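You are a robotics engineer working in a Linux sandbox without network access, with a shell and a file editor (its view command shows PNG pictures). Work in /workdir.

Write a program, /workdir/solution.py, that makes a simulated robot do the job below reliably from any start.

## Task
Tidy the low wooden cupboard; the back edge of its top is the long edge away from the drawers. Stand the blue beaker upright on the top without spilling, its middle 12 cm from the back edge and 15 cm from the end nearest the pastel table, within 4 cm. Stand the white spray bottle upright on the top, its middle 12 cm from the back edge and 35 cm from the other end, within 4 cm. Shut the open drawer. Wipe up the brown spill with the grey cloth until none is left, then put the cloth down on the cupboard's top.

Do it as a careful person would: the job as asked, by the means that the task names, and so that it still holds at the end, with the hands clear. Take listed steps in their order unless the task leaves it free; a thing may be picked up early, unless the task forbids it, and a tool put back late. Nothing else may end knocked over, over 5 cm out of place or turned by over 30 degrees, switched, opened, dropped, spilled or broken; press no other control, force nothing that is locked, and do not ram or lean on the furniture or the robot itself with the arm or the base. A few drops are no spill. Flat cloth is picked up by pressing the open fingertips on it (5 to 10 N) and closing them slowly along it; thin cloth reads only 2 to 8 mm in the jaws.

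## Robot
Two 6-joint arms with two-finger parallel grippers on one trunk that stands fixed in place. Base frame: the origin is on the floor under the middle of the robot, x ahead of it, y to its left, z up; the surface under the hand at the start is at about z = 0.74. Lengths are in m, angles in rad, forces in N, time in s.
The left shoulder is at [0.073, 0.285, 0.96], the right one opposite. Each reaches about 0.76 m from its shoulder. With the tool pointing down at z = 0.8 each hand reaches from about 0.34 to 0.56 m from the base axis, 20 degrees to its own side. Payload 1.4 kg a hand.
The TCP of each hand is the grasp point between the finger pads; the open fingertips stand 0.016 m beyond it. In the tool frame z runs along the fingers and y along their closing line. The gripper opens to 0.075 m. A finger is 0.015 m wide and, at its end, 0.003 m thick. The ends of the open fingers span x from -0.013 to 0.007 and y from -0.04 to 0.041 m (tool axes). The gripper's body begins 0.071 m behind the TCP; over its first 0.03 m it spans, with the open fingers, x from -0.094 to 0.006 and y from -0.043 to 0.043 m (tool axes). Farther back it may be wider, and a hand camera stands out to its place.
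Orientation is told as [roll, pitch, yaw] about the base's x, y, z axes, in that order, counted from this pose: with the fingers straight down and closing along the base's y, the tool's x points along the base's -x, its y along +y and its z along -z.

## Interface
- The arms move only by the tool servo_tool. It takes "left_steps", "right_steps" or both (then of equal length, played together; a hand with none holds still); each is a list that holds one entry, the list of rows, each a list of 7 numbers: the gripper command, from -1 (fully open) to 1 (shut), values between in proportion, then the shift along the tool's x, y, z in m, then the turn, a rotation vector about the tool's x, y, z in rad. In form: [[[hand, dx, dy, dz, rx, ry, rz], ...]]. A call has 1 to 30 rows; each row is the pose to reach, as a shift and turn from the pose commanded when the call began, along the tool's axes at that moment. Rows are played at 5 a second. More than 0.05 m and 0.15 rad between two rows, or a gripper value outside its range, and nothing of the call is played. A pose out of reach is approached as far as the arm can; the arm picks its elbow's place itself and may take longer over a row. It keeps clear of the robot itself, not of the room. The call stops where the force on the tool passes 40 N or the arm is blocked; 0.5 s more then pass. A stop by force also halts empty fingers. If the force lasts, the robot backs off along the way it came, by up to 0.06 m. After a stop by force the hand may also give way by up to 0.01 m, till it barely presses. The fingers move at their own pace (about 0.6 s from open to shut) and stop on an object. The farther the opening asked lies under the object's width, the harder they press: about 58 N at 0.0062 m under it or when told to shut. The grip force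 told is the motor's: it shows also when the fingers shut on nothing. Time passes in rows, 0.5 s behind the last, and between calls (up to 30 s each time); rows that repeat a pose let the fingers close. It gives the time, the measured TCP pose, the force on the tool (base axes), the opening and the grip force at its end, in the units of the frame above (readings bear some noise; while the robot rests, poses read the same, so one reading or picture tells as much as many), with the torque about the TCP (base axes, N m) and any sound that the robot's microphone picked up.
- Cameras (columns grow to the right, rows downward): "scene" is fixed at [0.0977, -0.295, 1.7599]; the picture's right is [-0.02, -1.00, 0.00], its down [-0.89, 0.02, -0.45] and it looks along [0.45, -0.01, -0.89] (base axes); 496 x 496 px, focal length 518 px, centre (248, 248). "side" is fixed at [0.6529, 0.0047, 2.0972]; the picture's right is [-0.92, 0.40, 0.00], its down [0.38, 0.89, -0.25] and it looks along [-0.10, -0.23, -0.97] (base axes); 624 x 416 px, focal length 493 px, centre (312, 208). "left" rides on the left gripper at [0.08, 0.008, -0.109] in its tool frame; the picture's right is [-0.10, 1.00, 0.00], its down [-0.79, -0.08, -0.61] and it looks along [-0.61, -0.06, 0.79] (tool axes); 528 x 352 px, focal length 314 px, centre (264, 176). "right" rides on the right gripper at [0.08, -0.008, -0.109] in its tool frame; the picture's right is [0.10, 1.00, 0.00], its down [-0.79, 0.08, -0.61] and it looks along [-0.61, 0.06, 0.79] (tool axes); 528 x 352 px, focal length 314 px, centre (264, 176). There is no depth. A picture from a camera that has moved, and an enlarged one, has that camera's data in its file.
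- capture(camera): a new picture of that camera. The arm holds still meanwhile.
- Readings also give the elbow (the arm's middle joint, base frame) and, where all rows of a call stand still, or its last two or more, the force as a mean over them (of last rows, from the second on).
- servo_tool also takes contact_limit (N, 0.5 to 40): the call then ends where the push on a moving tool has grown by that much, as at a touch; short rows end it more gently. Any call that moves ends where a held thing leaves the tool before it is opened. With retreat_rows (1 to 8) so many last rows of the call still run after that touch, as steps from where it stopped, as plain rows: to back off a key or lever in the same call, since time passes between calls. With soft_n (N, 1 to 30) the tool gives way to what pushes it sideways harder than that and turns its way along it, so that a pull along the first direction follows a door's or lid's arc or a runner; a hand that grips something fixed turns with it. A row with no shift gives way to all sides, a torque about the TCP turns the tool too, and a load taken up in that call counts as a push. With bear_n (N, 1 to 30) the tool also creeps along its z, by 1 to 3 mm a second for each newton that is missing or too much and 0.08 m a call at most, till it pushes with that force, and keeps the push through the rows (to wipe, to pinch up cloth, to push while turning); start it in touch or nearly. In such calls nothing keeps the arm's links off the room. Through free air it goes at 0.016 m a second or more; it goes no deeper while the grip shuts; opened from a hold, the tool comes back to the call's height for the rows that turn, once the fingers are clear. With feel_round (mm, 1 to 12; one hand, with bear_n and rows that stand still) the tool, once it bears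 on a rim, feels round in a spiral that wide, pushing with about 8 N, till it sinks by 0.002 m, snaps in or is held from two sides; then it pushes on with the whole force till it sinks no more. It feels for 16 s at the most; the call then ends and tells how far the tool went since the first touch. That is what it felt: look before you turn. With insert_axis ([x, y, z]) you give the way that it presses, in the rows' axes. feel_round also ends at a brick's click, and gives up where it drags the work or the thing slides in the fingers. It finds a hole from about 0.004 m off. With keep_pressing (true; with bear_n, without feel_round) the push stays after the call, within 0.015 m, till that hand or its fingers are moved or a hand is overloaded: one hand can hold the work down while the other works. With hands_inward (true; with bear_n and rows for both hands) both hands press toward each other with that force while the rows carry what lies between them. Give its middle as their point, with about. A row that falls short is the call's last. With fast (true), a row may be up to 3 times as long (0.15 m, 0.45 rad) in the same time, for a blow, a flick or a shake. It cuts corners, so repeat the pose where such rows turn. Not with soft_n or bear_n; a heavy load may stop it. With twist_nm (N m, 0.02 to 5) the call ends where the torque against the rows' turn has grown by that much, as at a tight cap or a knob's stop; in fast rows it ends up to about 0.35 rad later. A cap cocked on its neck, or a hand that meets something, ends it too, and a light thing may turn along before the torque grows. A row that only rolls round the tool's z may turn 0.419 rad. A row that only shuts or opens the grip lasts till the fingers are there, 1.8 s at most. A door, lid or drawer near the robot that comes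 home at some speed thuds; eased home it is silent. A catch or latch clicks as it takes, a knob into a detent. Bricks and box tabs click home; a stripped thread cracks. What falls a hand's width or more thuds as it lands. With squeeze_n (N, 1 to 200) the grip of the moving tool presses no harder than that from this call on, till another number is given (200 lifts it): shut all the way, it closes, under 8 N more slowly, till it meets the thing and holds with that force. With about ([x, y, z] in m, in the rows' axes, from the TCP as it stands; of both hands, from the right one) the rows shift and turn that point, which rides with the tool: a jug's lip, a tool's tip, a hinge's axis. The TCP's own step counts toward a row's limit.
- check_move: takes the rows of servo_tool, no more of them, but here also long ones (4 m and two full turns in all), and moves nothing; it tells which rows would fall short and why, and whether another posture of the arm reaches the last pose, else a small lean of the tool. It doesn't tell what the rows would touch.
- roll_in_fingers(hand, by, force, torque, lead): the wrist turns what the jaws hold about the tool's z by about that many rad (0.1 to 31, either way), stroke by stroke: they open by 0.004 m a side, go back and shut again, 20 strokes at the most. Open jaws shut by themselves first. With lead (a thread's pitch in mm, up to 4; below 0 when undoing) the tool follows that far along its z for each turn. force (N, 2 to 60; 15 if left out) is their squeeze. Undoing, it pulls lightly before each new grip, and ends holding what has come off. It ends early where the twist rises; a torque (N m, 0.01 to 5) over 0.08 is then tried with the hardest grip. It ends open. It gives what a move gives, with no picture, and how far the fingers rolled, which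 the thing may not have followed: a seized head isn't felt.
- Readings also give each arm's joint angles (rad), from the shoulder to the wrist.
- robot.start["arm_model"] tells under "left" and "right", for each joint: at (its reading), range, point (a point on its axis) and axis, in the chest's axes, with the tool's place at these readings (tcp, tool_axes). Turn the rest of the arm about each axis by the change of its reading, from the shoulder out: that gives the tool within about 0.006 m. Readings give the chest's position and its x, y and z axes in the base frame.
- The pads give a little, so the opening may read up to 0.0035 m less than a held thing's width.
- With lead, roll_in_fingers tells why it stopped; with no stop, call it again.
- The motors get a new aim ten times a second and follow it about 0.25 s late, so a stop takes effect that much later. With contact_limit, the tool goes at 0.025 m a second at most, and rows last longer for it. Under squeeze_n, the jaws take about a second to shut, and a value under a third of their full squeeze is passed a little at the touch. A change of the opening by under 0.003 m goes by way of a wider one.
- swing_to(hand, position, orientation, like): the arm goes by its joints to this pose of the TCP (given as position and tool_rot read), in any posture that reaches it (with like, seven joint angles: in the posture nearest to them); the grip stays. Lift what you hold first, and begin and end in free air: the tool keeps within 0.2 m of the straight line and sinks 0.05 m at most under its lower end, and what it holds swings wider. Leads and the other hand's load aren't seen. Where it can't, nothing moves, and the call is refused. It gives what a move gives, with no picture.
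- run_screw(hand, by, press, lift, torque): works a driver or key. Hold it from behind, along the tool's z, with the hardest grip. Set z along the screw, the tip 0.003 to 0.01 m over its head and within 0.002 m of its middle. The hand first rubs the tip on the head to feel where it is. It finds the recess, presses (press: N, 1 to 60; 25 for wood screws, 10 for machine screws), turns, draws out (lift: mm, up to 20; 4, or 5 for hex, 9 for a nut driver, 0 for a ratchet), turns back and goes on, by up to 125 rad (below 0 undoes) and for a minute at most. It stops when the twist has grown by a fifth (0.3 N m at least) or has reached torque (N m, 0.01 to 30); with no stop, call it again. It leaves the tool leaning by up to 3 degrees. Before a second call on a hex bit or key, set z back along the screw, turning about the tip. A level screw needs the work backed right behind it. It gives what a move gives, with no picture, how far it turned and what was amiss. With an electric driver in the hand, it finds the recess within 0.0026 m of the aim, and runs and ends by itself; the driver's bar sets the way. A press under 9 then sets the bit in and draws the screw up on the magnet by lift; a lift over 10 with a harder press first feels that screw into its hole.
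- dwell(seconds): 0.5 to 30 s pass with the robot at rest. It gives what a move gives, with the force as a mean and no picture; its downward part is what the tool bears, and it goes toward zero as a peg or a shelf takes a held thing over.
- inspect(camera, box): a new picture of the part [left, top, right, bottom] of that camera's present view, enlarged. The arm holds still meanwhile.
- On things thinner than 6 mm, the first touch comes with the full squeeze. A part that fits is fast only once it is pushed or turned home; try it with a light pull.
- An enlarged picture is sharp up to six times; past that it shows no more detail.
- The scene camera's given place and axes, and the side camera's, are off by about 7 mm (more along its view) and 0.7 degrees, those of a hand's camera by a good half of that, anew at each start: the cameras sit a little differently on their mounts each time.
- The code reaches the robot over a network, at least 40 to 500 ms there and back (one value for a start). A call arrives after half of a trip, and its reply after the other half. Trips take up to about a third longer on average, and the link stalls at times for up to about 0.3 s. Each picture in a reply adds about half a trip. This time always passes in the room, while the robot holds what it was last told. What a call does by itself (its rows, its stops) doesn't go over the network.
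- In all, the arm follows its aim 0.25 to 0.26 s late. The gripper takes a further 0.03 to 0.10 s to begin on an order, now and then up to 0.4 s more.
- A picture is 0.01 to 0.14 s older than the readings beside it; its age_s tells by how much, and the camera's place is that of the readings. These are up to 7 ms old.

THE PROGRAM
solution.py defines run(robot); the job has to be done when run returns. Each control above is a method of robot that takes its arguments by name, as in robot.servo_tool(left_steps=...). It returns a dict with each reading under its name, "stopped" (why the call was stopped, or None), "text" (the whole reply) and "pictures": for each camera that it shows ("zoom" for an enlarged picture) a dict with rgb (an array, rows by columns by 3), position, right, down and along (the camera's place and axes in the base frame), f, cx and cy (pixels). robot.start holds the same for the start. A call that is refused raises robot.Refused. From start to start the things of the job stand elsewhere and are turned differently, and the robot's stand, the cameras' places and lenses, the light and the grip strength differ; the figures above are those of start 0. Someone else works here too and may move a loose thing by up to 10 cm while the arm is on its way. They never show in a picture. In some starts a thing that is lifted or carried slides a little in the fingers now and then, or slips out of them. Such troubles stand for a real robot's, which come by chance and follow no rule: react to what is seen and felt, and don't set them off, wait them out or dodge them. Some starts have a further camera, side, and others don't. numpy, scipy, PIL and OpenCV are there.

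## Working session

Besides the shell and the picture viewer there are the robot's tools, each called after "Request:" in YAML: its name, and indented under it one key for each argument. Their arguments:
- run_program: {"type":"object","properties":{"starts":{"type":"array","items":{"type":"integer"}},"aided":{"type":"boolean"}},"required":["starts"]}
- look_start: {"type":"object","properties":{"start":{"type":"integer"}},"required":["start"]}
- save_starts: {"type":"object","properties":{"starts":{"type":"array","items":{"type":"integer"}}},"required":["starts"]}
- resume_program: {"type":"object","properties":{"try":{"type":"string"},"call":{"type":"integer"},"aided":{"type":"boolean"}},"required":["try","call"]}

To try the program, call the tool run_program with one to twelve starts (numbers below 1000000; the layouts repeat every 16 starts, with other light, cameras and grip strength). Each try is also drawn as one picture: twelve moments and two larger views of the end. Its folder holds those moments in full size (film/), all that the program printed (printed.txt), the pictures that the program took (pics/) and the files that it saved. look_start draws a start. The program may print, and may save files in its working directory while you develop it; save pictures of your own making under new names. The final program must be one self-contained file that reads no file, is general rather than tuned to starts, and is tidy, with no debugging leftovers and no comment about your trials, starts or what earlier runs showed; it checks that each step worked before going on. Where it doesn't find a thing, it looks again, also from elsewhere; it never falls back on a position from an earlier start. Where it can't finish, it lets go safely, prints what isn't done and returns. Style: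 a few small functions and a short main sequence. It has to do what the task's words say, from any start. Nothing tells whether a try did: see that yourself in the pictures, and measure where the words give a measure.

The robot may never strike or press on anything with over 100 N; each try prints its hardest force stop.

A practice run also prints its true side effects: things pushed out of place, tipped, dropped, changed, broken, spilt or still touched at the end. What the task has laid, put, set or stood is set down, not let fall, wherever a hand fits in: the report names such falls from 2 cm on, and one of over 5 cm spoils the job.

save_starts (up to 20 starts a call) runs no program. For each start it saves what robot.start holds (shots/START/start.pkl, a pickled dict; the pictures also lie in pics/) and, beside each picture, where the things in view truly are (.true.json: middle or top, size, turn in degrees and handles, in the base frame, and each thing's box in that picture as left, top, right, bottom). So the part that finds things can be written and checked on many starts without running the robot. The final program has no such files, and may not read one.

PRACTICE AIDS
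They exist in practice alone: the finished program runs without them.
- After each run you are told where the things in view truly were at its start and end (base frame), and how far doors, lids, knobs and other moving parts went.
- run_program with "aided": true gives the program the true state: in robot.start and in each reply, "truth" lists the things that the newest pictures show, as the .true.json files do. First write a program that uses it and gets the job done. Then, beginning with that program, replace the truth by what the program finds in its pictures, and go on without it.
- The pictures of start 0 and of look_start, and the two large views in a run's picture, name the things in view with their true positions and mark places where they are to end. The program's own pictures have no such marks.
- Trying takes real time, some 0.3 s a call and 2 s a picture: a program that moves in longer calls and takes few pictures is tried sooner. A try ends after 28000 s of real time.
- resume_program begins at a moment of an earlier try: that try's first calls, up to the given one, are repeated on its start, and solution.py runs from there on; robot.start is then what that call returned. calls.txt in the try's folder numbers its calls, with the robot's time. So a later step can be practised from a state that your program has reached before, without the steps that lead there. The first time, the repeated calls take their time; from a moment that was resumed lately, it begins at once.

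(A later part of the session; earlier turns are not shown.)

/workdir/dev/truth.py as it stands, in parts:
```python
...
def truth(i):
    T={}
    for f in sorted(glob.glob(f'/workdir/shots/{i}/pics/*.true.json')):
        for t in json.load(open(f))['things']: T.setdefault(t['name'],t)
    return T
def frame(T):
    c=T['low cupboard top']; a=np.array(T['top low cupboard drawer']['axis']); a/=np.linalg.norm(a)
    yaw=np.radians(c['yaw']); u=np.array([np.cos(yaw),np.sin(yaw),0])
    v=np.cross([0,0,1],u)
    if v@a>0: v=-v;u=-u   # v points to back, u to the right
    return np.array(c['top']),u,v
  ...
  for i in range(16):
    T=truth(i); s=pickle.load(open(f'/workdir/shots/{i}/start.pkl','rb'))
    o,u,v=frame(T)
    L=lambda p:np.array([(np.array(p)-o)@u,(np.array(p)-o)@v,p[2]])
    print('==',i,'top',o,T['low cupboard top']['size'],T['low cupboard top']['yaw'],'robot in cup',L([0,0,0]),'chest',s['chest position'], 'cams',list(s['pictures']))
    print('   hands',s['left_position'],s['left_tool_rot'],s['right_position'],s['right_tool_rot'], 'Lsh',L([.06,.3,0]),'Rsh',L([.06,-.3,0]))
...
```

View /workdir/dev/m1.png

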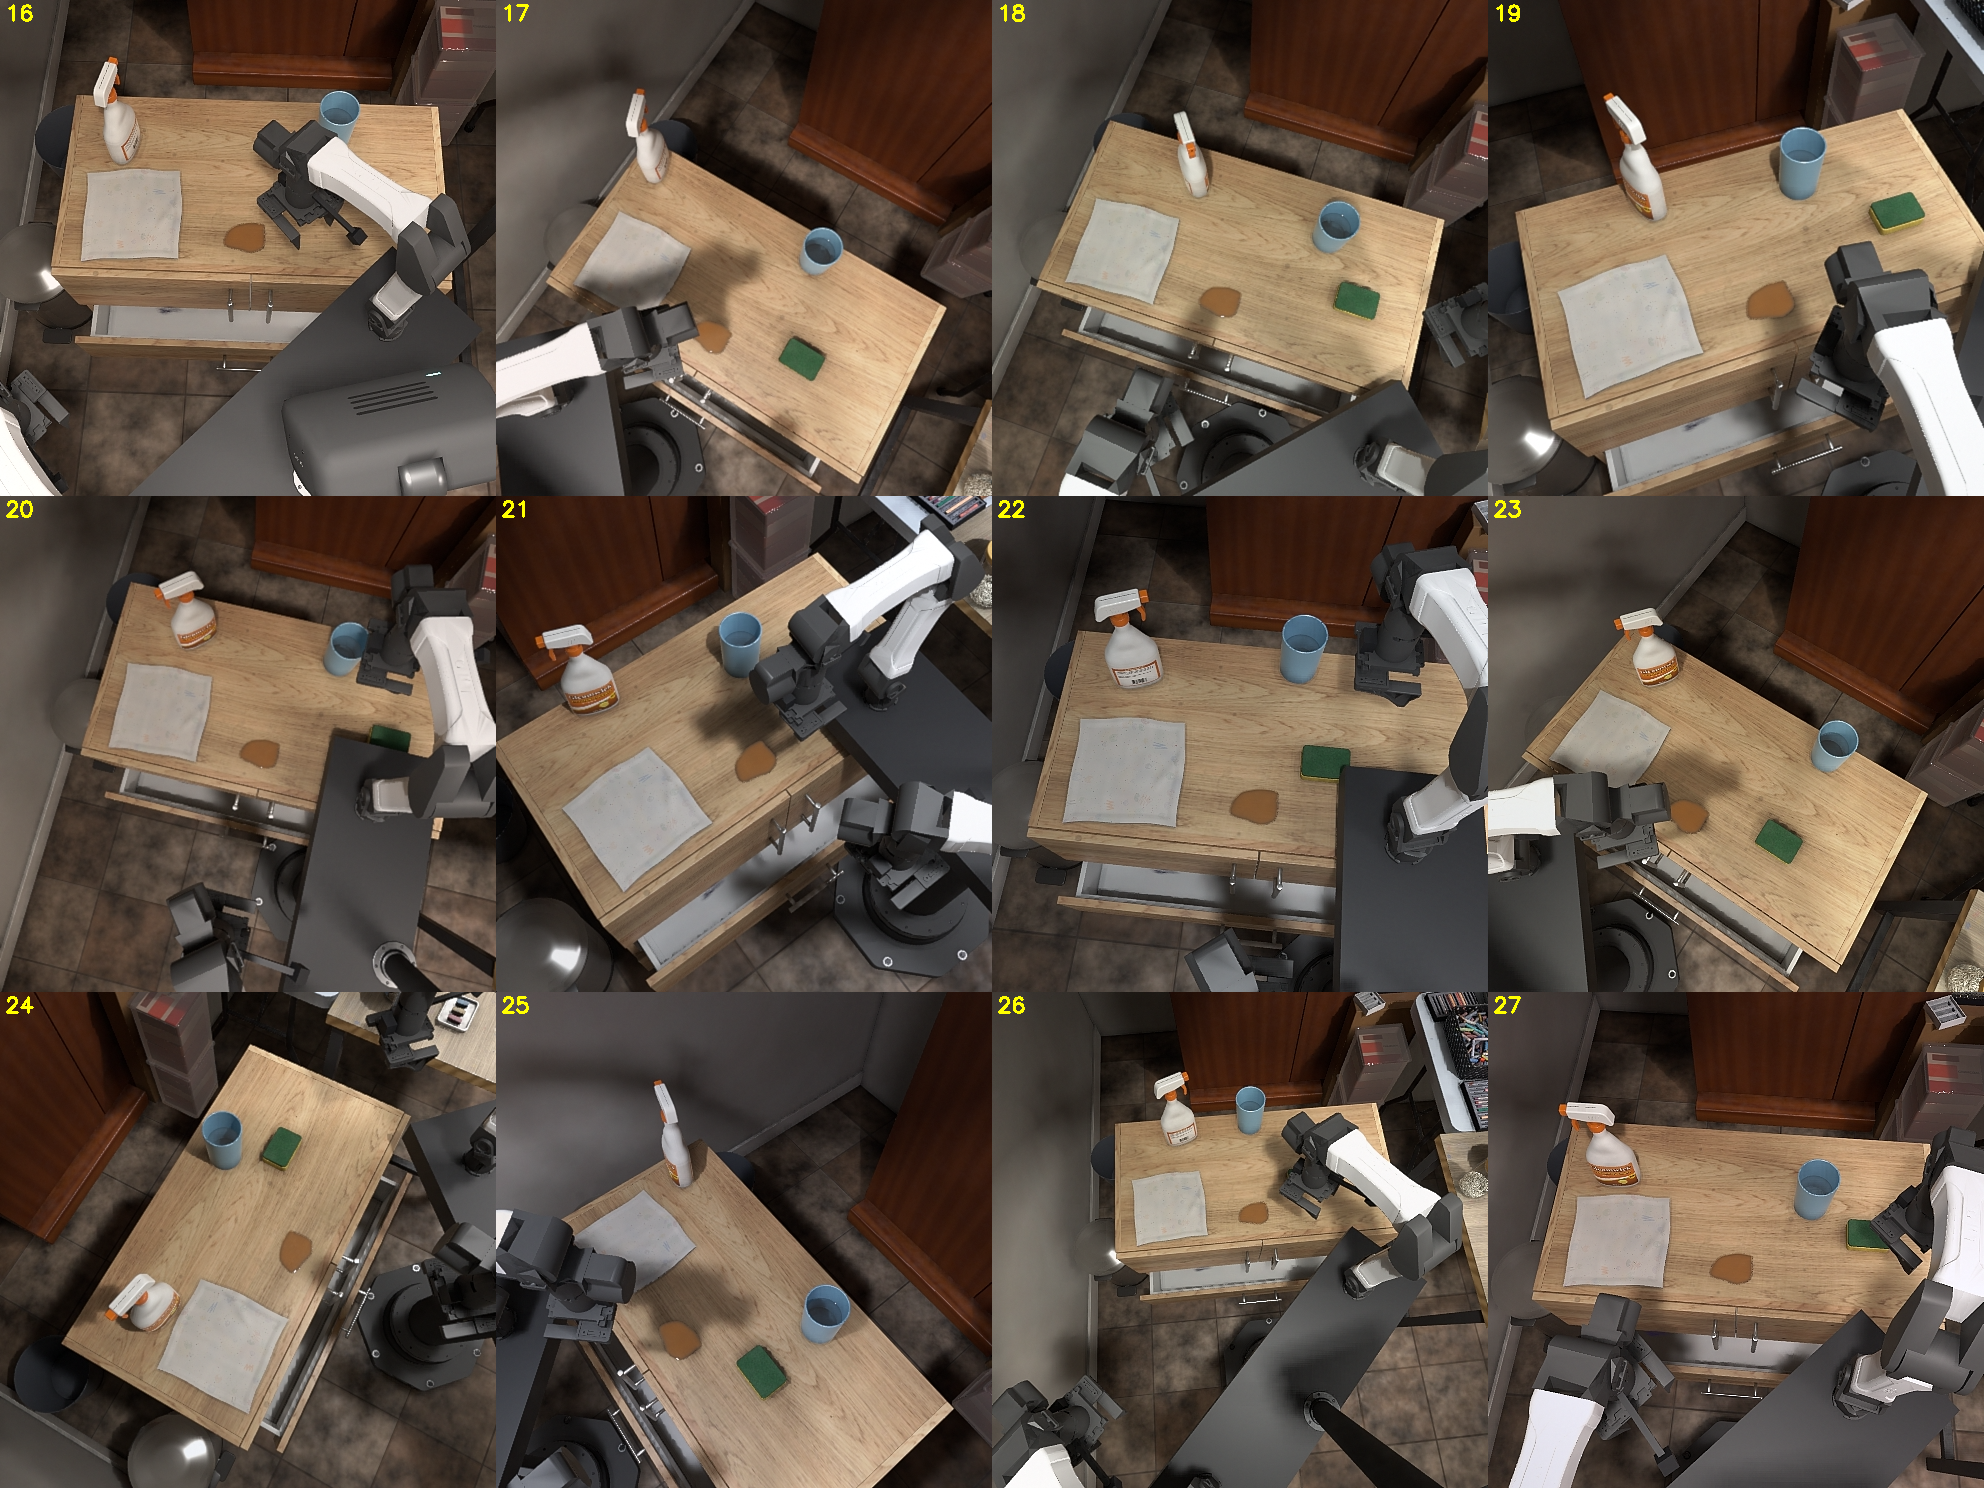

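```bash
cd /workdir/dev; cat > util.py <<'E'
import pickle,json,numpy as np,cv2
from truth import truth,frame
np.set_printoptions(precision=4,suppress=True,linewidth=200)
def load(i): return pickle.load(open(f'/workdir/shots/{i}/start.pkl','rb'))
def loadpic(f):
    p={k:(np.array(v) if isinstance(v,list) else v) for k,v in json.load(open(f[:-4]+'.json')).items()}
    p['rgb']=cv2.imread(f)[:,:,::-1].copy(); return p
def proj(p,X):
    c=np.asarray(X,float)-p['position']; z=c@p['along']
    return np.stack([p['cx']+p['f']*(c@p['right'])/z,p['cy']+p['f']*(c@p['down'])/z],-1)
def ray(p,xy):
    xy=np.asarray(xy,float)
    return p['along']+((xy[...,0:1]-p['cx'])*p['right']+(xy[...,1:2]-p['cy'])*p['down'])/p['f']
def rect(p,o,a,b,ra,rb,res,grid=0.05):
    A=np.arange(ra[0],ra[1],res);B=np.arange(rb[1],rb[0],-res)
    X=np.array(o)+A[None,:,None]*np.array(a)+B[:,None,None]*np.array(b)
    m=(proj(p,X)-0.5).astype(np.float32)
    im=cv2.remap(np.ascontiguousarray(p['rgb'][:,:,::-1]),m[...,0],m[...,1],cv2.INTER_CUBIC)
    if grid:
        ov=im.copy()
        for g in np.arange(np.ceil(ra[0]/grid),ra[1]/grid):
            x=int(round((g*grid-ra[0])/res)); cv2.line(ov,(x,0),(x,im.shape[0]),(0,255,0),1)
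            if g%2==0: cv2.putText(im,f'{g*grid:.2f}',(x-12,10),0,0.35,(0,255,255),1);cv2.putText(ov,f'{g*grid:.2f}',(x-12,10),0,0.35,(0,255,255),1)
        for g in np.arange(np.ceil(rb[0]/grid),rb[1]/grid):
            y=int(round((rb[1]-g*grid)/res)); cv2.line(ov,(0,y),(im.shape[1],y),(0,255,0),1)
            if g%2==0: cv2.putText(im,f'{g*grid:.2f}',(0,y+3),0,0.35,(0,255,255),1);cv2.putText(ov,f'{g*grid:.2f}',(0,y+3),0,0.35,(0,255,255),1)
        im=cv2.addWeighted(im,0.75,ov,0.25,0)
    return im
def tile(ims,n):
    ims=list(ims)
    H=max(i.shape[0] for i in ims);W=max(i.shape[1] for i in ims)
    ims=[np.pad(i,((0,H-i.shape[0]),(0,W-i.shape[1]),(0,0))) for i in ims]
    while len(ims)%n: ims.append(ims[0]*0)
    return np.vstack([np.hstack(ims[k:k+n]) for k in range(0,len(ims),n)])
E
python3 - <<'E'
from util import *
ims=[]
g=lambda im:(255*(im/255.)**0.6).astype(np.uint8)
for i,c in((4,'side'),(0,'side'),(12,'scene'),(26,'scene')):
    ims.append(g(rect(load(i)['pictures'][c],[0,0,0.893],[1,0,0],[0,1,0],(-.3,.3),(-.55,.55),0.002)))
a=tile(ims,4)
ims=[]
for i,c in((6,'side'),(8,'side')):
    o,u,v=frame(truth(i)); o0=o*[1,1,0]
    ims.append(g(rect(load(i)['pictures'][c],o0-0.345*v,u,[0,0,1],(-.6,.6),(0.05,.8),0.002)))
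cv2.imwrite('v.png',np.vstack([a,tile(ims,2)[:,:a.shape[1]]]))
E
```

```text
(no output)
```

View /workdir/dev/v.png

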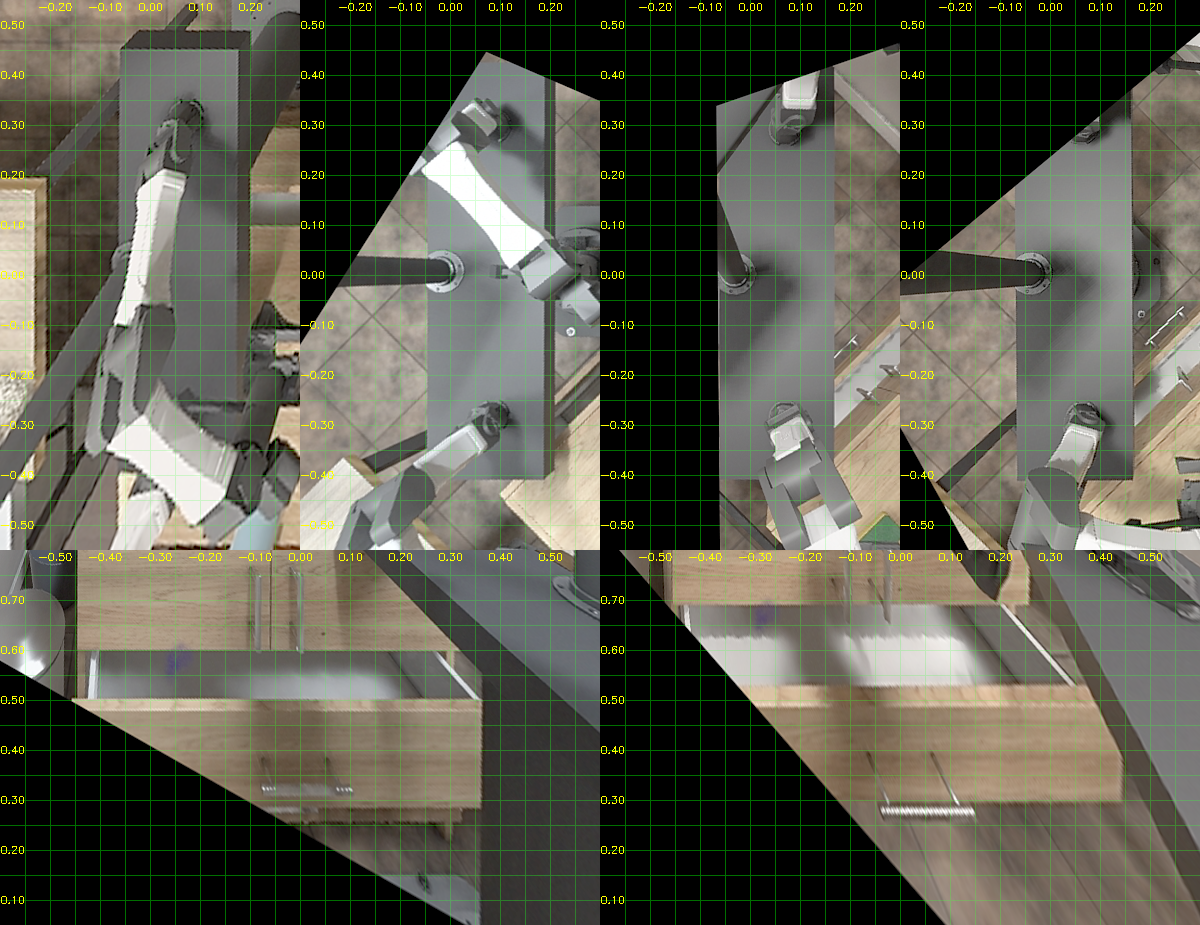

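```bash
cd /workdir/dev; cat > core0.py <<'E'
import numpy as np, cv2, pickle
from scipy.spatial.transform import Rotation
np.set_printoptions(precision=4,suppress=True,linewidth=200)
UP = np.array([0., 0., 1.])
DOWN = np.diag([-1., 1., -1.])
SHOULDER = {'left': np.array([0.06, 0.3, 0.96]), 'right': np.array([0.06, -0.3, 0.96])}
HUB, UPPER, FORE, KINK, WRIST, HAND, CRANK = 0.02, 0.264, 0.2522, 0.2402, 0.074, 0.1663, 0.044
LOW = np.array([-2.58, -1.535, 0.035, -1.535, -1.535, -2.059])
HIGH = np.array([2.58, 2.059, 3.054, 1.535, 1.535, 2.059])
def unit(v): return v/np.linalg.norm(v,axis=-1,keepdims=True)
def heading(a): return np.array([np.cos(a),np.sin(a),0.])
def forward(side,q):
    yaw,sh,el,pitch,bend,roll=q
    out,across=heading(yaw),heading(yaw+np.pi/2)
    link=lambda a: np.sin(a)*out+np.cos(a)*UP
    s=SHOULDER[side]+HUB*out; e=s+UPPER*link(sh); p=e+FORE*link(sh+el-KINK)
    d=link(sh+el+pitch); w=p+WRIST*d
    z=np.cos(bend)*d+np.sin(bend)*across; n=link(sh+el+pitch+np.pi/2)
    x=np.cos(roll)*n+np.sin(roll)*np.cross(z,n)
    return w+HAND*z+CRANK*x, np.column_stack([x,np.cross(z,x),z]), (s,e,p,w)
def inverse(side,pos,R):
    x,z=R[:,0],R[:,2]
    w=pos-HAND*z-CRANK*x-SHOULDER[side]
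    yaw=np.arctan2(w[1],w[0]); out,across=heading(yaw),heading(yaw+np.pi/2)
    bend=np.arcsin(np.clip(z@across,-1,1)); a=np.arctan2(z@out,z[2])
    if a<-1.0: a+=2*np.pi
    r,h=w@out-HUB-WRIST*np.sin(a), w[2]-WRIST*np.cos(a)
    c=(r*r+h*h-UPPER**2-FORE**2)/(2*UPPER*FORE)
    if abs(c)>1: return None
    k=np.arccos(c); sh=np.arctan2(r,h)-np.arctan2(FORE*np.sin(k),UPPER+FORE*np.cos(k))
    n=np.cos(a)*out-np.sin(a)*UP
    q=np.array([yaw,sh,k+KINK,a-sh-k-KINK,bend,np.arctan2(x@np.cross(z,n),x@n)])
    return q if np.all(q>=LOW) and np.all(q<=HIGH) else None
def read_q(side,r):
    j=r[side+'_joint angles']; s=1 if side=='right' else -1
    return np.array([s*j[0],j[1],j[3],j[4],-s*(j[5]-np.pi/2),s*j[6]])
def read_pose(side,r):
    return np.array(r[side+'_position']), Rotation.from_euler('xyz',r[side+'_tool_rot']).as_matrix()@DOWN
def tool(azimuth,tilt,roll=0.):
    "z leans out by tilt from straight down toward azimuth"
    return Rotation.from_euler('ZY',[azimuth,-tilt]).as_matrix()@DOWN@Rotation.from_euler('z',roll).as_matrix()
class Arm:
    def __init__(s,robot,side): s.robot,s.side,s.r,s.grip=robot,side,robot.start,-1
    def pose(s): return read_pose(s.side,s.r)
    def q(s): return read_q(s.side,s.r)
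    def play(s,poses,**kw):
        for k in range(0,len(poses),30):
            p0,R0=s.pose() if k==0 else poses[k-1]
            rows=[[s.grip,*(R0.T@(p-p0)),*Rotation.from_matrix(R0.T@R).as_rotvec()] for p,R in poses[k:k+30]]
            s.r=s.robot.servo_tool(**{s.side+'_steps':[[[float(v) for v in r] for r in rows]]},**kw)
            if s.r['stopped']: print('stopped',s.r['stopped']); return False
        return True
    def line(s,p,R=None,step=0.03,turn=0.1,**kw):
        p0,R0=s.pose(); R=R0 if R is None else R
        w=Rotation.from_matrix(R0.T@R).as_rotvec()
        n=int(max(np.linalg.norm(p-p0)/step,np.linalg.norm(w)/turn))+1
        return s.play([(p0+(p-p0)*t,R0@Rotation.from_rotvec(w*t).as_matrix()) for t in np.arange(1,n+1)/n],**kw)
    def joints(s,q,**kw):
        q0=s.q(); q=np.array(q,float); n=1
        while True:
            P=[forward(s.side,q0+(q-q0)*t)[:2] for t in np.arange(n+1)/n]
            if all(np.linalg.norm(a[0]-b[0])<0.042 and Rotation.from_matrix(a[1].T@b[1]).magnitude()<0.125 for a,b in zip(P,P[1:])): break
            n+=1
        return s.play(P[1:],**kw)
    def hand(s,gap,**kw):
        s.grip=float(np.clip(1-2*gap/0.075,-1,1)); return s.play([s.pose()]*2,**kw)
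    def show(s,tag=''):
        r=s.r; k=s.side+'_'
        print(tag,'t',r['time'],'p',r[k+'position'],'rot',r[k+'tool_rot'],'F',r[k+'force'],'M',r[k+'moment'],'gap',r[k+'finger_gap'],r[k+'grip_force'],'q',s.q(),r['stopped'],r.get('sound'))
def project(p,X):
    c=np.asarray(X,float)-p['position']; z=c@p['along']
    return np.stack([p['cx']+p['f']*(c@p['right'])/z,p['cy']+p['f']*(c@p['down'])/z],-1)
def zoom(robot,cam,X,size):
    p=robot.start['pictures'][cam]; x,y=project(p,X); h=p['f']*size/((X-p['position'])@p['along'])
    H,W=p['rgb'].shape[:2]
    return robot.inspect(camera=cam,box=[int(max(0,x-h)),int(max(0,y-h)),int(min(W,x+h)),int(min(H,y+h))])['pictures']['zoom']
def cup_frame(T):
    c=T['low cupboard top']; yaw=np.radians(c['yaw']); u=heading(yaw); v=np.cross(UP,u); o=np.array(c['top'])
    if v@o<0: u,v=-u,-v
    return o,u,v
E
python3 - <<'E'
from core0 import *
from util import load
for i in range(0,30,3):
    s=load(i)
    for h in('left','right'):
        p,R=read_pose(h,s); q=read_q(h,s); p2,R2,_=forward(h,q)
        print(h,q,inverse(h,p,R)-q,p2-p,Rotation.from_matrix(R.T@R2).as_rotvec())
E
```

```text
left [-0.867   0.494   1.175   1.466  -0.0068 -0.862 ] [ 0.0005 -0.0006  0.0014  0.0003 -0.0006  0.0004] [ 0.0002 -0.0003  0.0001] [ 0.0004 -0.0011  0.    ]
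right [-1.037   0.052   1.621   1.464  -0.0122 -1.037 ] [ 0.0013 -0.0006  0.0008 -0.0005 -0.0011  0.0013] [-0.0001 -0.0002  0.    ] [-0.0008 -0.0008  0.0001]
left [-0.829   0.419   1.286   1.429   0.0032 -0.826 ] [-0.0011  0.0008 -0.0005  0.0011  0.0006 -0.0011] [0.0003 0.0001 0.0001] [ 0.0014 -0.0005 -0.    ]
right [-0.958   0.024   1.78    1.332  -0.0072 -0.955 ] [-0.0006  0.0018 -0.0008 -0.      0.0015  0.0004] [-0.0002  0.0001  0.0003] [ 0.0017  0.0006 -0.001 ]
left [-0.866   0.492   1.178   1.47   -0.0068 -0.862 ] [-0.      0.0005  0.0004 -0.0011  0.0013 -0.    ] [-0.0003  0.      0.0003] [0.0006 0.0011 0.    ]
right [-1.307  -0.016   1.705   1.449  -0.0072 -1.304 ] [ 0.0004  0.0006  0.0007 -0.001   0.0001  0.0004] [-0.0001  0.0001  0.0003] [0.0004 0.     0.    ]
left [0.26   0.     1.803  1.337  0.0052 0.267 ] [ 0.0003 -0.0001 -0.001   0.0014 -0.0004  0.0003] [ 0.0001  0.     -0.0003] [-0.0004 -0.0002 -0.    ]
right [ 0.911   0.595   1.021   1.522  -0.0032  0.906 ] [ 0.0001  0.0007  0.0012 -0.0014 -0.0007  0.0001] [-0.0001 -0.0001  0.0006] [-0.0009  0.0003  0.    ]
left [-0.005   0.065   1.731   1.342  -0.0068  0.005 ] [ 0.0003 -0.0005  0.0005  0.0006 -0.0002  0.0003] [ 0.0003 -0.     -0.    ] [-0.0002 -0.0006  0.    ]
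right [-1.035   0.042   1.761   1.333  -0.0142 -1.035 ] [-0.0006  0.0004 -0.0008  0.0012  0.0008  0.0013] [ 0.0001 -0.0001 -0.0001] [ 0.0011  0.0003 -0.0019]
left [-0.003   0.066   1.737   1.342   0.0052  0.005 ] [-0.0015 -0.0005 -0.0001 -0.0008  0.0008 -0.0005] [-0.0002  0.0003 -0.0001] [ 0.0008  0.0014 -0.001 ]
right [-1.309  -0.017   1.822   1.335  -0.0072 -1.307 ] [-0.0004 -0.0009  0.0008 -0.0004 -0.0006 -0.0004] [ 0.0002 -0.0001 -0.    ] [-0.0006 -0.0005  0.    ]
left [-0.834   0.426   1.274   1.436  -0.0068 -0.833 ] [-0.0002  0.0007 -0.0008  0.0012 -0.0001  0.0008] [ 0.0001 -0.0001  0.    ] [ 0.0007 -0.0007 -0.001 ]
right [-0.967   0.026   1.78    1.33   -0.0122 -0.965 ] [ 0.0013  0.0017 -0.0017  0.0014  0.0008 -0.0008] [-0.0005 -0.0001 -0.    ] [ 0.0015 -0.0001  0.0021]
left [-0.902   0.576   1.045   1.506   0.0032 -0.901 ] [-0.0003 -0.0014  0.0022 -0.0016 -0.0014  0.0008] [ 0.0003  0.0001 -0.0001] [-0.0016 -0.0006 -0.0011]
right [-0.08   -0.209   1.993   1.368   0.0038 -0.087 ] [ 0.      0.0004 -0.0014  0.001   0.0003  0.    ] [-0.0001 -0.     -0.0003] [ 0.0003  0.     -0.    ]
left [-0.906   0.579   1.04    1.513   0.0072 -0.901 ] [ 0.0006  0.0006  0.0005  0.0007 -0.0006 -0.0004] [ 0.     -0.0002  0.0003] [ 0.0011 -0.0016  0.001 ]
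right [-1.03    0.016   1.791   1.328  -0.0092 -1.028 ] [ 0.0008  0.0001 -0.0003  0.0013 -0.0011  0.0007] [ 0.0001 -0.0002 -0.0001] [ 0.0004 -0.0015  0.0001]
left [-0.901   0.569   1.058   1.51   -0.0068 -0.895 ] [ 0.0009 -0.0001  0.0017 -0.0022 -0.0012 -0.0012] [-0.0002  0.0001  0.0004] [-0.0012 -0.0006  0.002 ]
right [-1.028   0.012   1.792   1.33   -0.0102 -1.026 ] [ 0.0012  0.0005  0.0006 -0.0003  0.0002  0.0011] [-0.0003 -0.0002  0.0003] [ 0.0008 -0.0002  0.0001]
```

```bash
cd /workdir/dev; cat > exp1.py <<'E'
def run(robot):
    T={t['name']:t for t in robot.start['truth']}
    o,u,v=cup_frame(T)
    L,R=Arm(robot,'left'),Arm(robot,'right')
    L.joints([0.9,-0.6,2.0,1.0,0,0]); R.joints([-1.5,-0.6,2.0,1.0,0,0]); R.show()
    log=[]
    for a in(-0.3,0,0.3):
        log.append(('tile',zoom(robot,'scene',o+a*u,0.28)))
        log.append(('tile',zoom(robot,'side',o+a*u,0.28)))
    R.joints([0.1,-0.6,2.0,1.0,0,0])
    S=SHOULDER['right']
    for yaw,r,z,tilt,roll in((0.1,0.35,0.95,0.2,0),(0.1,0.45,0.95,0.3,0),(0.1,0.45,0.85,0.3,0),(0.4,0.45,0.85,0.3,0),(0.1,0.45,0.85,0.3,0),(0.1,0.45,0.85,0.3,1.0),(0.1,0.45,0.85,0.3,-1.0),(0.1,0.45,0.85,0.3,0),(0.3,0.55,0.9,0.6,0),(0.4,0.62,0.95,0.7,0),(0.3,0.55,0.9,0.6,0),(0.1,0.35,0.95,0.2,0)):
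        p=S*[1,1,0]+r*heading(yaw)+z*UP; M=tool(yaw,tilt,roll)
        q=inverse('right',p,M)
        if q is None: print('no',yaw,r,z,tilt); continue
        R.joints(q); R.show(); print('   err',R.pose()[0]-p,R.q()-q)
        log.append(('hand',robot.capture(camera='right')['pictures']['right'],R.r))
    for roll in(0,1.57,-1.57):
        p=S*[1,1,0]+0.5*heading(0.3)+1.08*UP; M=tool(0.3,1.57,roll)
        R.joints(inverse('right',p,M)); R.show()
        for c in('scene','side'): log.append(('grip',zoom(robot,c,p-0.1*M[:,2],0.2),R.r))
    for g in(0.04,0.0):
        R.hand(g); R.show(); log.append(('grip',zoom(robot,'side',p-0.1*M[:,2],0.2),R.r)); robot.capture(camera='right')
    pickle.dump(log,open('log.pkl','wb'))
E
cat core0.py exp1.py > ../solution.py
```

```text
(no output)
```

Request:
run_program:
  starts: [2,18]
  aided: true

```text
start 2: the program ran to its end; ended at 51 s after 46 calls; force stops 0; side effects: none; picture: runs/004_start2/film.png
truly, at the start (base frame, m): water beaker middle [0.509, -0.489, 0.805], turned -16.0 degrees; low cupboard top top [0.576, -0.293, 0.74], turned -135.0 degrees; cleaning spray middle [0.794, -0.265, 0.875], turned -9.0 degrees; top low cupboard drawer middle [0.442, -0.159, 0.355], slid to 0.1 (shut 0.0, open 0.365); dusting rag middle [0.708, -0.031, 0.743]; lid middle [0.006, -0.701, 0.877], turned -135.0 degrees; sponge middle [0.342, -0.465, 0.756]; spare rice jar middle [0.006, -0.701, 0.807], turned -135.0 degrees; white dish middle [-0.156, -0.693, 0.747], turned -135.0 degrees
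truly, at the end (base frame, m): water beaker middle [0.509, -0.489, 0.805], turned -16.0 degrees; low cupboard top top [0.576, -0.293, 0.74], turned -135.0 degrees; cleaning spray middle [0.794, -0.265, 0.875], turned -9.0 degrees; top low cupboard drawer middle [0.442, -0.159, 0.355], slid to 0.1 (shut 0.0, open 0.365); dusting rag middle [0.708, -0.031, 0.743]; cleaning spray trigger middle [0.758, -0.259, 0.965], turned to -0.0 degrees (shut 0.0, open 20.0)
truly, parts that move: top low cupboard drawer slides from 0 (shut) to 365 (open) mm: 100 at the start, 100 to 100 on the way, 100 at the end; cleaning spray trigger turns from 0 (shut) to 20 (open) degrees: -0 at the start, -0 to -0 on the way, -0 at the end; right low cupboard door turns from 0 (shut) to 108 (open) degrees: 0 at the start, 0 to 0 on the way, 0 at the end; left low cupboard door turns from 0 (shut) to 108 (open) degrees: 0 at the start, 0 to 0 on the way, 0 at the end
002 -0.002 ]
 t 22.3 p [0.5083, -0.2558, 0.8503] rot [0.246, -0.162, -0.911] F [3.1, 0.8, -0.5] M [-0.02, 0.05, 0.03] gap 0.0747 0.1 q [0.014  0.604  1.574  0.672  0.0228 0.908 ] None None
   err [ 0.0005 -0.0007  0.0003] [ 0.0012  0.0068 -0.0119  0.0124 -0.0029 -0.0087]
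 t 26.4 p [0.5079, -0.2558, 0.8508] rot [-0.255, -0.171, 1.107] F [-0.2, 0.1, -0.8] M [-0.01, 0.07, 0.0] gap 0.0747 0.1 q [ 0.183   0.593   1.59    0.654  -0.0212 -0.904 ] None None
   err [ 0.0001 -0.0007  0.0008] [-0.0042 -0.0042  0.0041 -0.0056  0.0045  0.0127]
 t 28.9 p [0.5075, -0.2522, 0.8582] rot [-0.011, -0.318, 0.115] F [-9.2, -1.0, 0.0] M [-0.01, -0.05, 0.04] gap 0.0747 0.0 q [ 0.11    0.63    1.475   0.719  -0.0092 -0.005 ] None None
   err [-0.0003  0.0029  0.0082] [ 0.01   -0.0249  0.0095 -0.0021 -0.0092 -0.005 ]
 t 30.5 p [0.5848, -0.1436, 0.8999] rot [0.01, -0.59, 0.285] F [-2.2, -0.7, 0.2] M [-0.13, 0.1, -0.03] gap 0.0747 0.1 q [0.286  0.75   1.176  0.625  0.0088 0.002 ] None None
   err [-0.0006 -0.0061 -0.0001] [-0.014  -0.0013 -0.0021  0.0127  0.0088  0.002 ]
no 0.4 0.62 0.95 0.7
 t 31.6 p [0.5866, -0.136, 0.901] rot [0.005, -0.604, 0.298] F [-2.4, -2.2, 0.6] M [-0.01, 0.13, 0.03] gap 0.0747 0.0 q [0.3    0.754  1.171  0.614  0.0038 0.002 ] None None
   err [0.0012 0.0015 0.001 ] [ 0.      0.0027 -0.0071  0.0017  0.0038  0.002 ]
 t 33.6 p [0.4142, -0.2611, 0.9435] rot [0.0, -0.201, 0.105] F [7.7, 2.0, 1.9] M [-0.02, 0.04, -0.04] gap 0.0747 0.1 q [ 0.11    0.309   1.597   1.035  -0.0002  0.003 ] None None
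   err [ 0.0059  0.004  -0.0065] [ 0.01    0.0252 -0.0064 -0.0194 -0.0002  0.003 ]
 t 36.9 p [0.5355, -0.1549, 1.0805] rot [-0.211, -1.555, 0.503] F [3.3, 0.9, 0.3] M [-0.02, 0.06, -0.03] gap 0.0747 0.0 q [ 0.298   0.016   2.183  -0.613  -0.0052 -0.003 ] None None
 t 40.5 p [0.5361, -0.151, 1.0867] rot [1.588, -0.009, -1.27] F [2.1, 1.7, 2.7] M [-0.07, 0.1, -0.02] gap 0.0747 0.1 q [ 0.173   0.119   2.278  -0.845   0.1258  1.566 ] None None
 t 46.9 p [0.5384, -0.1528, 1.0789] rot [-1.574, -0.018, 1.88] F [-0.5, -1.3, 1.2] M [0.08, 0.05, 0.04] gap 0.0747 0.1 q [ 0.424   0.131   2.281  -0.845  -0.1172 -1.553 ] None None
 t 48.5 p [0.5381, -0.1527, 1.0779] rot [-1.573, -0.014, 1.875] F [-1.8, -1.0, 0.3] M [0.01, 0.07, 0.0] gap 0.0399 0.1 q [ 0.428   0.133   2.283  -0.846  -0.1242 -1.557 ] None None
 t 50.1 p [0.5381, -0.1526, 1.078] rot [-1.572, -0.012, 1.875] F [-0.9, -1.1, 0.5] M [0.03, 0.03, 0.03] gap 0.0 45.7 q [ 0.428   0.133   2.283  -0.846  -0.1242 -1.559 ] None None

start 18: the program ran to its end; ended at 51 s after 46 calls; force stops 0; side effects: none; picture: runs/004_start18/film.png
truly, at the start (base frame, m): water beaker middle [0.509, -0.489, 0.805], turned -16.0 degrees; low cupboard top top [0.576, -0.293, 0.74], turned -135.0 degrees; cleaning spray middle [0.794, -0.265, 0.875], turned -9.0 degrees; top low cupboard drawer middle [0.442, -0.159, 0.355], slid to 0.1 (shut 0.0, open 0.365); dusting rag middle [0.708, -0.031, 0.743]; sponge middle [0.342, -0.465, 0.756]; right low cupboard door middle [0.251, -0.284, 0.61], turned to 0.0 degrees (shut 0.0, open 108.0)
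truly, at the end (base frame, m): water beaker middle [0.509, -0.489, 0.805], turned -16.0 degrees; low cupboard top top [0.576, -0.293, 0.74], turned -135.0 degrees; cleaning spray middle [0.794, -0.265, 0.875], turned -9.0 degrees; top low cupboard drawer middle [0.442, -0.159, 0.355], slid to 0.1 (shut 0.0, open 0.365); dusting rag middle [0.708, -0.031, 0.743]; cleaning spray trigger middle [0.758, -0.259, 0.965], turned to -0.0 degrees (shut 0.0, open 20.0)
truly, parts that move: top low cupboard drawer slides from 0 (shut) to 365 (open) mm: 100 at the start, 100 to 100 on the way, 100 at the end; right low cupboard door turns from 0 (shut) to 108 (open) degrees: 0 at the start, 0 to 0 on the way, 0 at the end; cleaning spray trigger turns from 0 (shut) to 20 (open) degrees: -0 at the start, -0 to -0 on the way, -0 at the end; left low cupboard door turns from 0 (shut) to 108 (open) degrees: 0 at the start, 0 to 0 on the way, 0 at the end
0021 -0.0002 -0.003 ]
 t 22.3 p [0.5097, -0.2534, 0.851] rot [0.253, -0.162, -0.914] F [6.4, 0.3, 0.0] M [0.03, 0.05, 0.07] gap 0.0753 0.0 q [0.017  0.604  1.569  0.67   0.0248 0.915 ] None None
   err [0.0019 0.0017 0.001 ] [ 0.0042  0.0068 -0.0169  0.0104 -0.0009 -0.0017]
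 t 26.3 p [0.5079, -0.2573, 0.8501] rot [-0.255, -0.167, 1.105] F [0.8, 0.5, -1.1] M [0.06, 0.02, -0.01] gap 0.0753 0.0 q [ 0.18    0.593   1.59    0.654  -0.0222 -0.908 ] None None
   err [ 0.0001 -0.0022  0.0001] [-0.0072 -0.0042  0.0041 -0.0056  0.0035  0.0087]
 t 28.8 p [0.5088, -0.2543, 0.8581] rot [-0.007, -0.316, 0.117] F [-0.7, 0.0, 0.9] M [-0.04, -0.02, 0.07] gap 0.0753 0.0 q [ 0.105   0.635   1.466   0.724  -0.0032 -0.012 ] None None
   err [0.001  0.0008 0.0081] [ 0.005  -0.0199  0.0005  0.0029 -0.0032 -0.012 ]
 t 30.5 p [0.5851, -0.1422, 0.8999] rot [0.003, -0.593, 0.286] F [1.9, 0.6, 1.5] M [-0.04, 0.1, -0.09] gap 0.0753 0.1 q [0.291  0.75   1.178  0.62   0.0018 0.003 ] None None
   err [-0.0003 -0.0047 -0.0001] [-0.009  -0.0013 -0.0001  0.0077  0.0018  0.003 ]
no 0.4 0.62 0.95 0.7
 t 31.6 p [0.5855, -0.1373, 0.8993] rot [0.003, -0.597, 0.295] F [-0.9, -0.3, -0.7] M [-0.04, 0.02, -0.08] gap 0.0753 0.0 q [0.3    0.756  1.173  0.616  0.0018 0.003 ] None None
   err [ 0.0001  0.0002 -0.0007] [ 0.      0.0047 -0.0051  0.0037  0.0018  0.003 ]
 t 33.8 p [0.4117, -0.262, 0.9426] rot [0.001, -0.204, 0.108] F [0.9, 2.5, -1.0] M [0.0, -0.04, -0.06] gap 0.0753 0.1 q [0.108  0.297  1.614  1.026  0.0018 0.    ] None None
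   err [ 0.0034  0.0031 -0.0074] [ 0.008   0.0132  0.0106 -0.0284  0.0018  0.    ]
 t 37.0 p [0.5382, -0.1551, 1.0803] rot [-0.253, -1.553, 0.548] F [2.6, 0.4, -1.6] M [-0.05, -0.03, -0.01] gap 0.0753 0.1 q [ 0.295   0.024   2.175  -0.613   0.0018 -0.003 ] None None
 t 40.7 p [0.5352, -0.15, 1.0879] rot [1.593, -0.005, -1.269] F [0.9, 0.5, 2.7] M [-0.04, 0.05, -0.03] gap 0.0753 0.1 q [ 0.176   0.117   2.281  -0.85    0.1258  1.569 ] None None
 t 47.0 p [0.5383, -0.1542, 1.0806] rot [-1.574, -0.012, 1.875] F [1.1, -0.1, 1.7] M [0.04, 0.08, 0.06] gap 0.0753 0.1 q [ 0.424   0.127   2.279  -0.838  -0.1202 -1.56  ] None None
 t 48.6 p [0.5383, -0.154, 1.0805] rot [-1.574, -0.012, 1.875] F [0.4, -0.4, 0.3] M [0.0, -0.02, 0.05] gap 0.04 0.1 q [ 0.424   0.127   2.279  -0.838  -0.1202 -1.559 ] None None
 t 50.4 p [0.5383, -0.1541, 1.0804] rot [-1.573, -0.012, 1.875] F [1.8, 0.2, 0.3] M [0.01, -0.03, 0.0] gap 0.0 44.9 q [ 0.424   0.127   2.279  -0.838  -0.1182 -1.559 ] None None
```

```bash
cd /workdir/dev; ls ../runs/004_start2; python3 - <<'E'
from util import *
from core0 import read_pose
log=pickle.load(open('../runs/004_start2/log.pkl','rb'))
g=lambda im:(255*(im/255.)**0.5).astype(np.uint8)
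G=[l for l in log if l[0]=='grip']
ims=[]
for k,(a,b) in ((1,(2,1)),(3,(2,0)),(5,(2,0)),(7,(2,0))):
    _,p,r=G[k]; pos,R=read_pose('right',r)
    o=pos-(0.0*R[:,0])
    ims.append(g(rect(p,o,R[:,a],R[:,b],(-.3,.05),(-.14,.14),0.0006,grid=0.02)))
cv2.imwrite('v.png',tile(ims,2))
H=[l for l in log if l[0]=='hand']
cv2.imwrite('v2.png',tile([h[1]['rgb'][:,:,::-1] for h in H[:9]],3))
E
```

```text
calls.txt
film
film.png
log.pkl
pics
printed.txt
solution.py
```

View /workdir/dev/v.png

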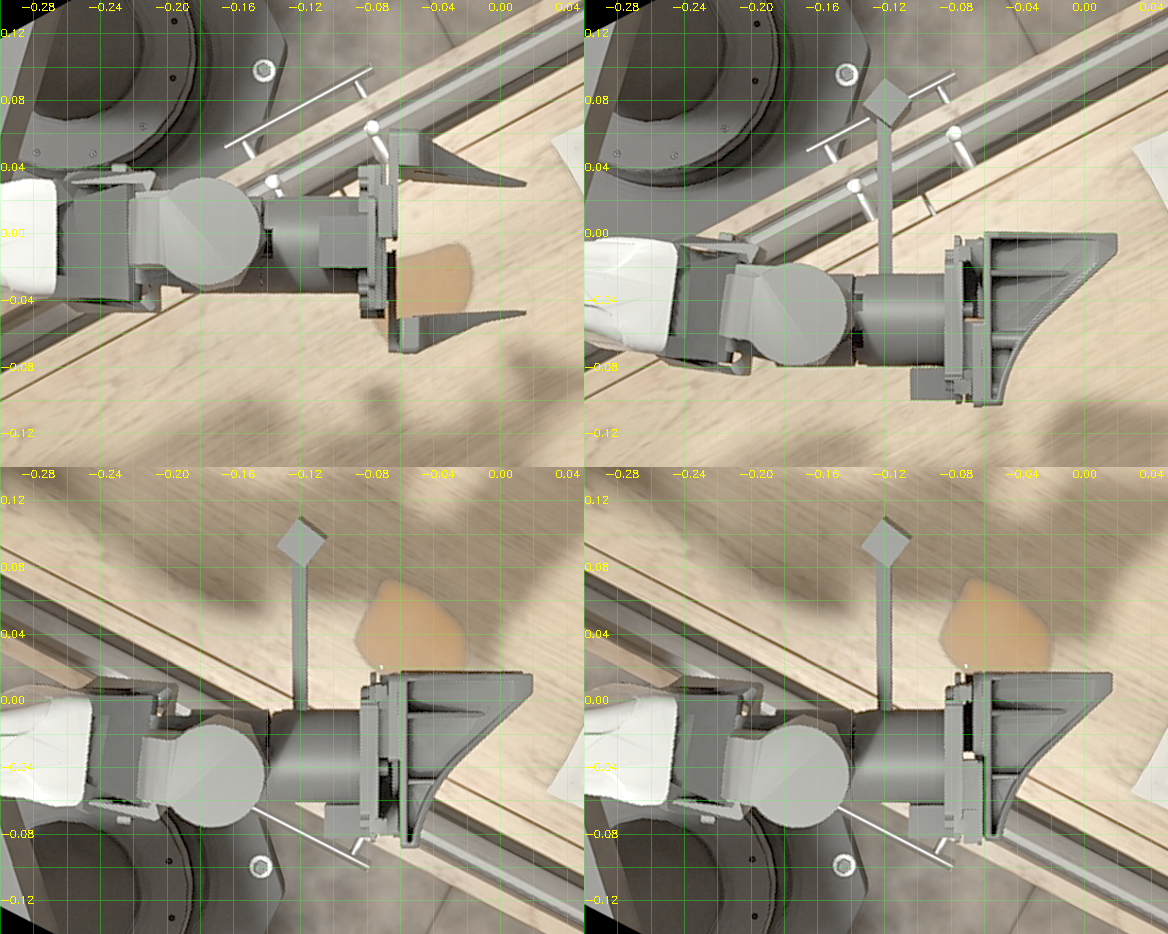

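View /workdir/dev/v2.png

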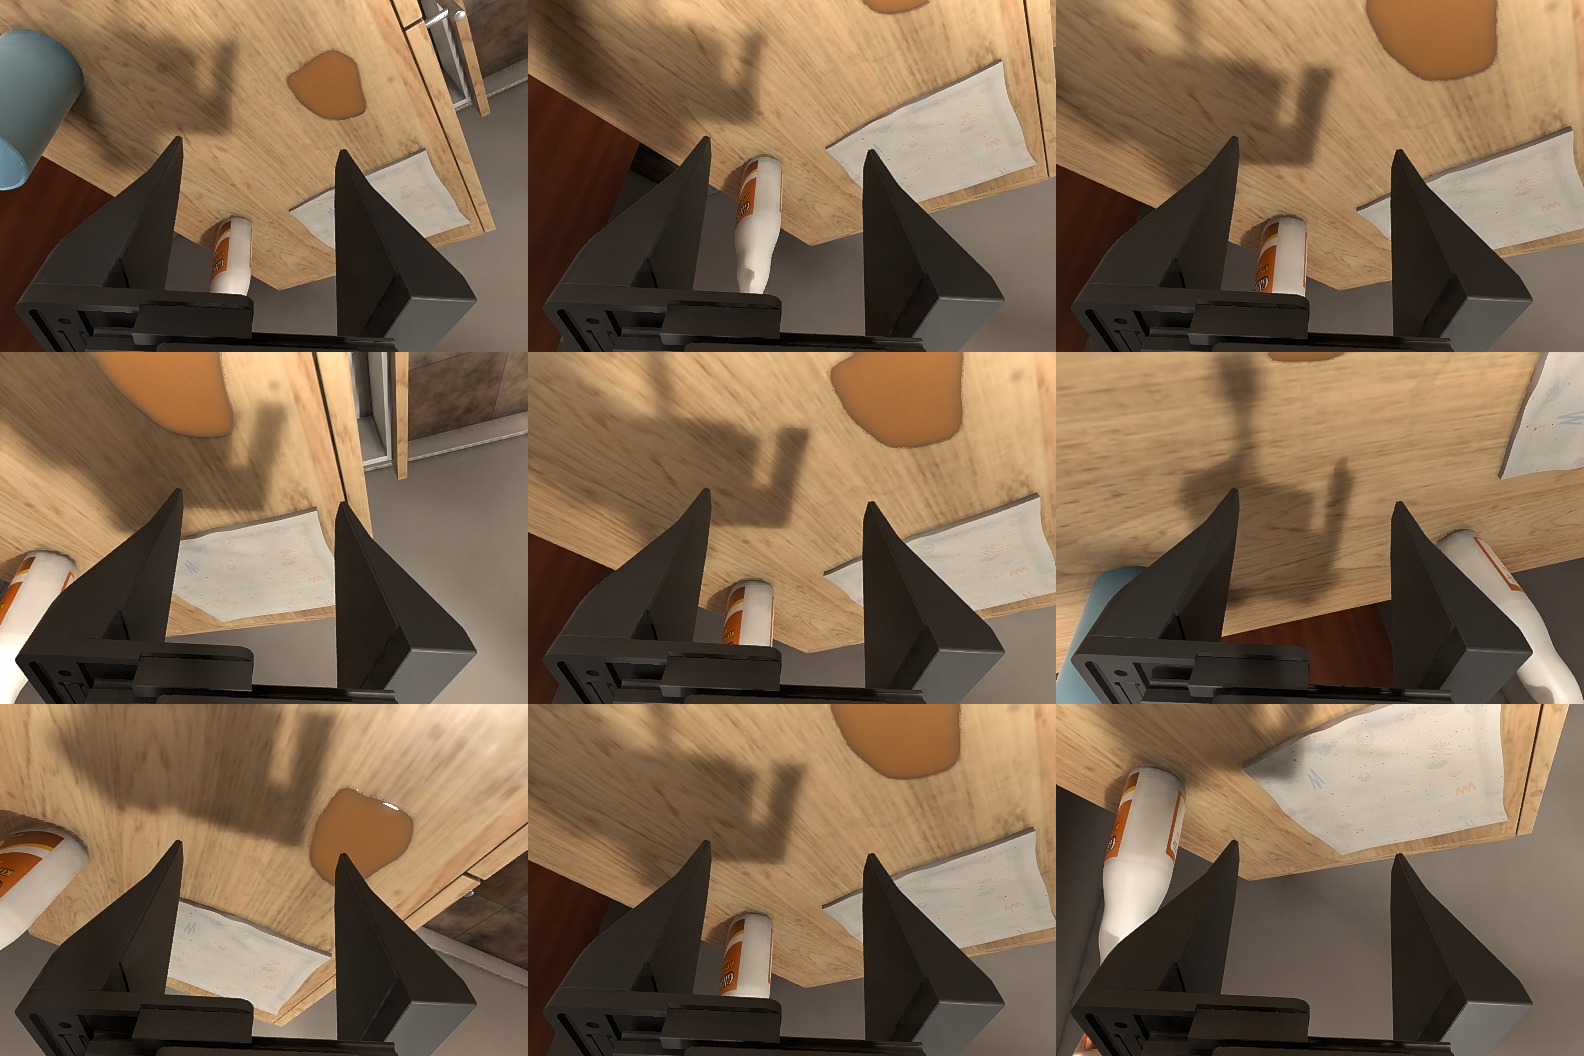

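```bash
cd /workdir/dev; python3 - <<'E'
from util import *
from core0 import read_pose,read_q
from scipy.spatial.transform import Rotation as Ro
from scipy.optimize import least_squares
def hp(im):
    g=np.log(cv2.cvtColor(im,cv2.COLOR_BGR2GRAY).astype(np.float32)+5); return cv2.GaussianBlur(g,(0,0),1.2)-cv2.GaussianBlur(g,(0,0),6)
out=[]
for st in (2,18):
    log=pickle.load(open(f'../runs/004_start{st}/log.pkl','rb'))
    o,u,v=frame(truth(st))
    tiles=[l[1] for l in log if l[0]=='tile']
    for k in (0,1): out.append(np.hstack([rect(tiles[k],o,u,v,(-.5,-.15),(-.28,.28),0.001),rect(tiles[2+k],o,u,v,(-.15,.15),(-.28,.28),0.001),rect(tiles[4+k],o,u,v,(.15,.5),(-.28,.28),0.001)]))
cv2.imwrite('v.png',tile(out,2))
E
```

```text
(no output)
```

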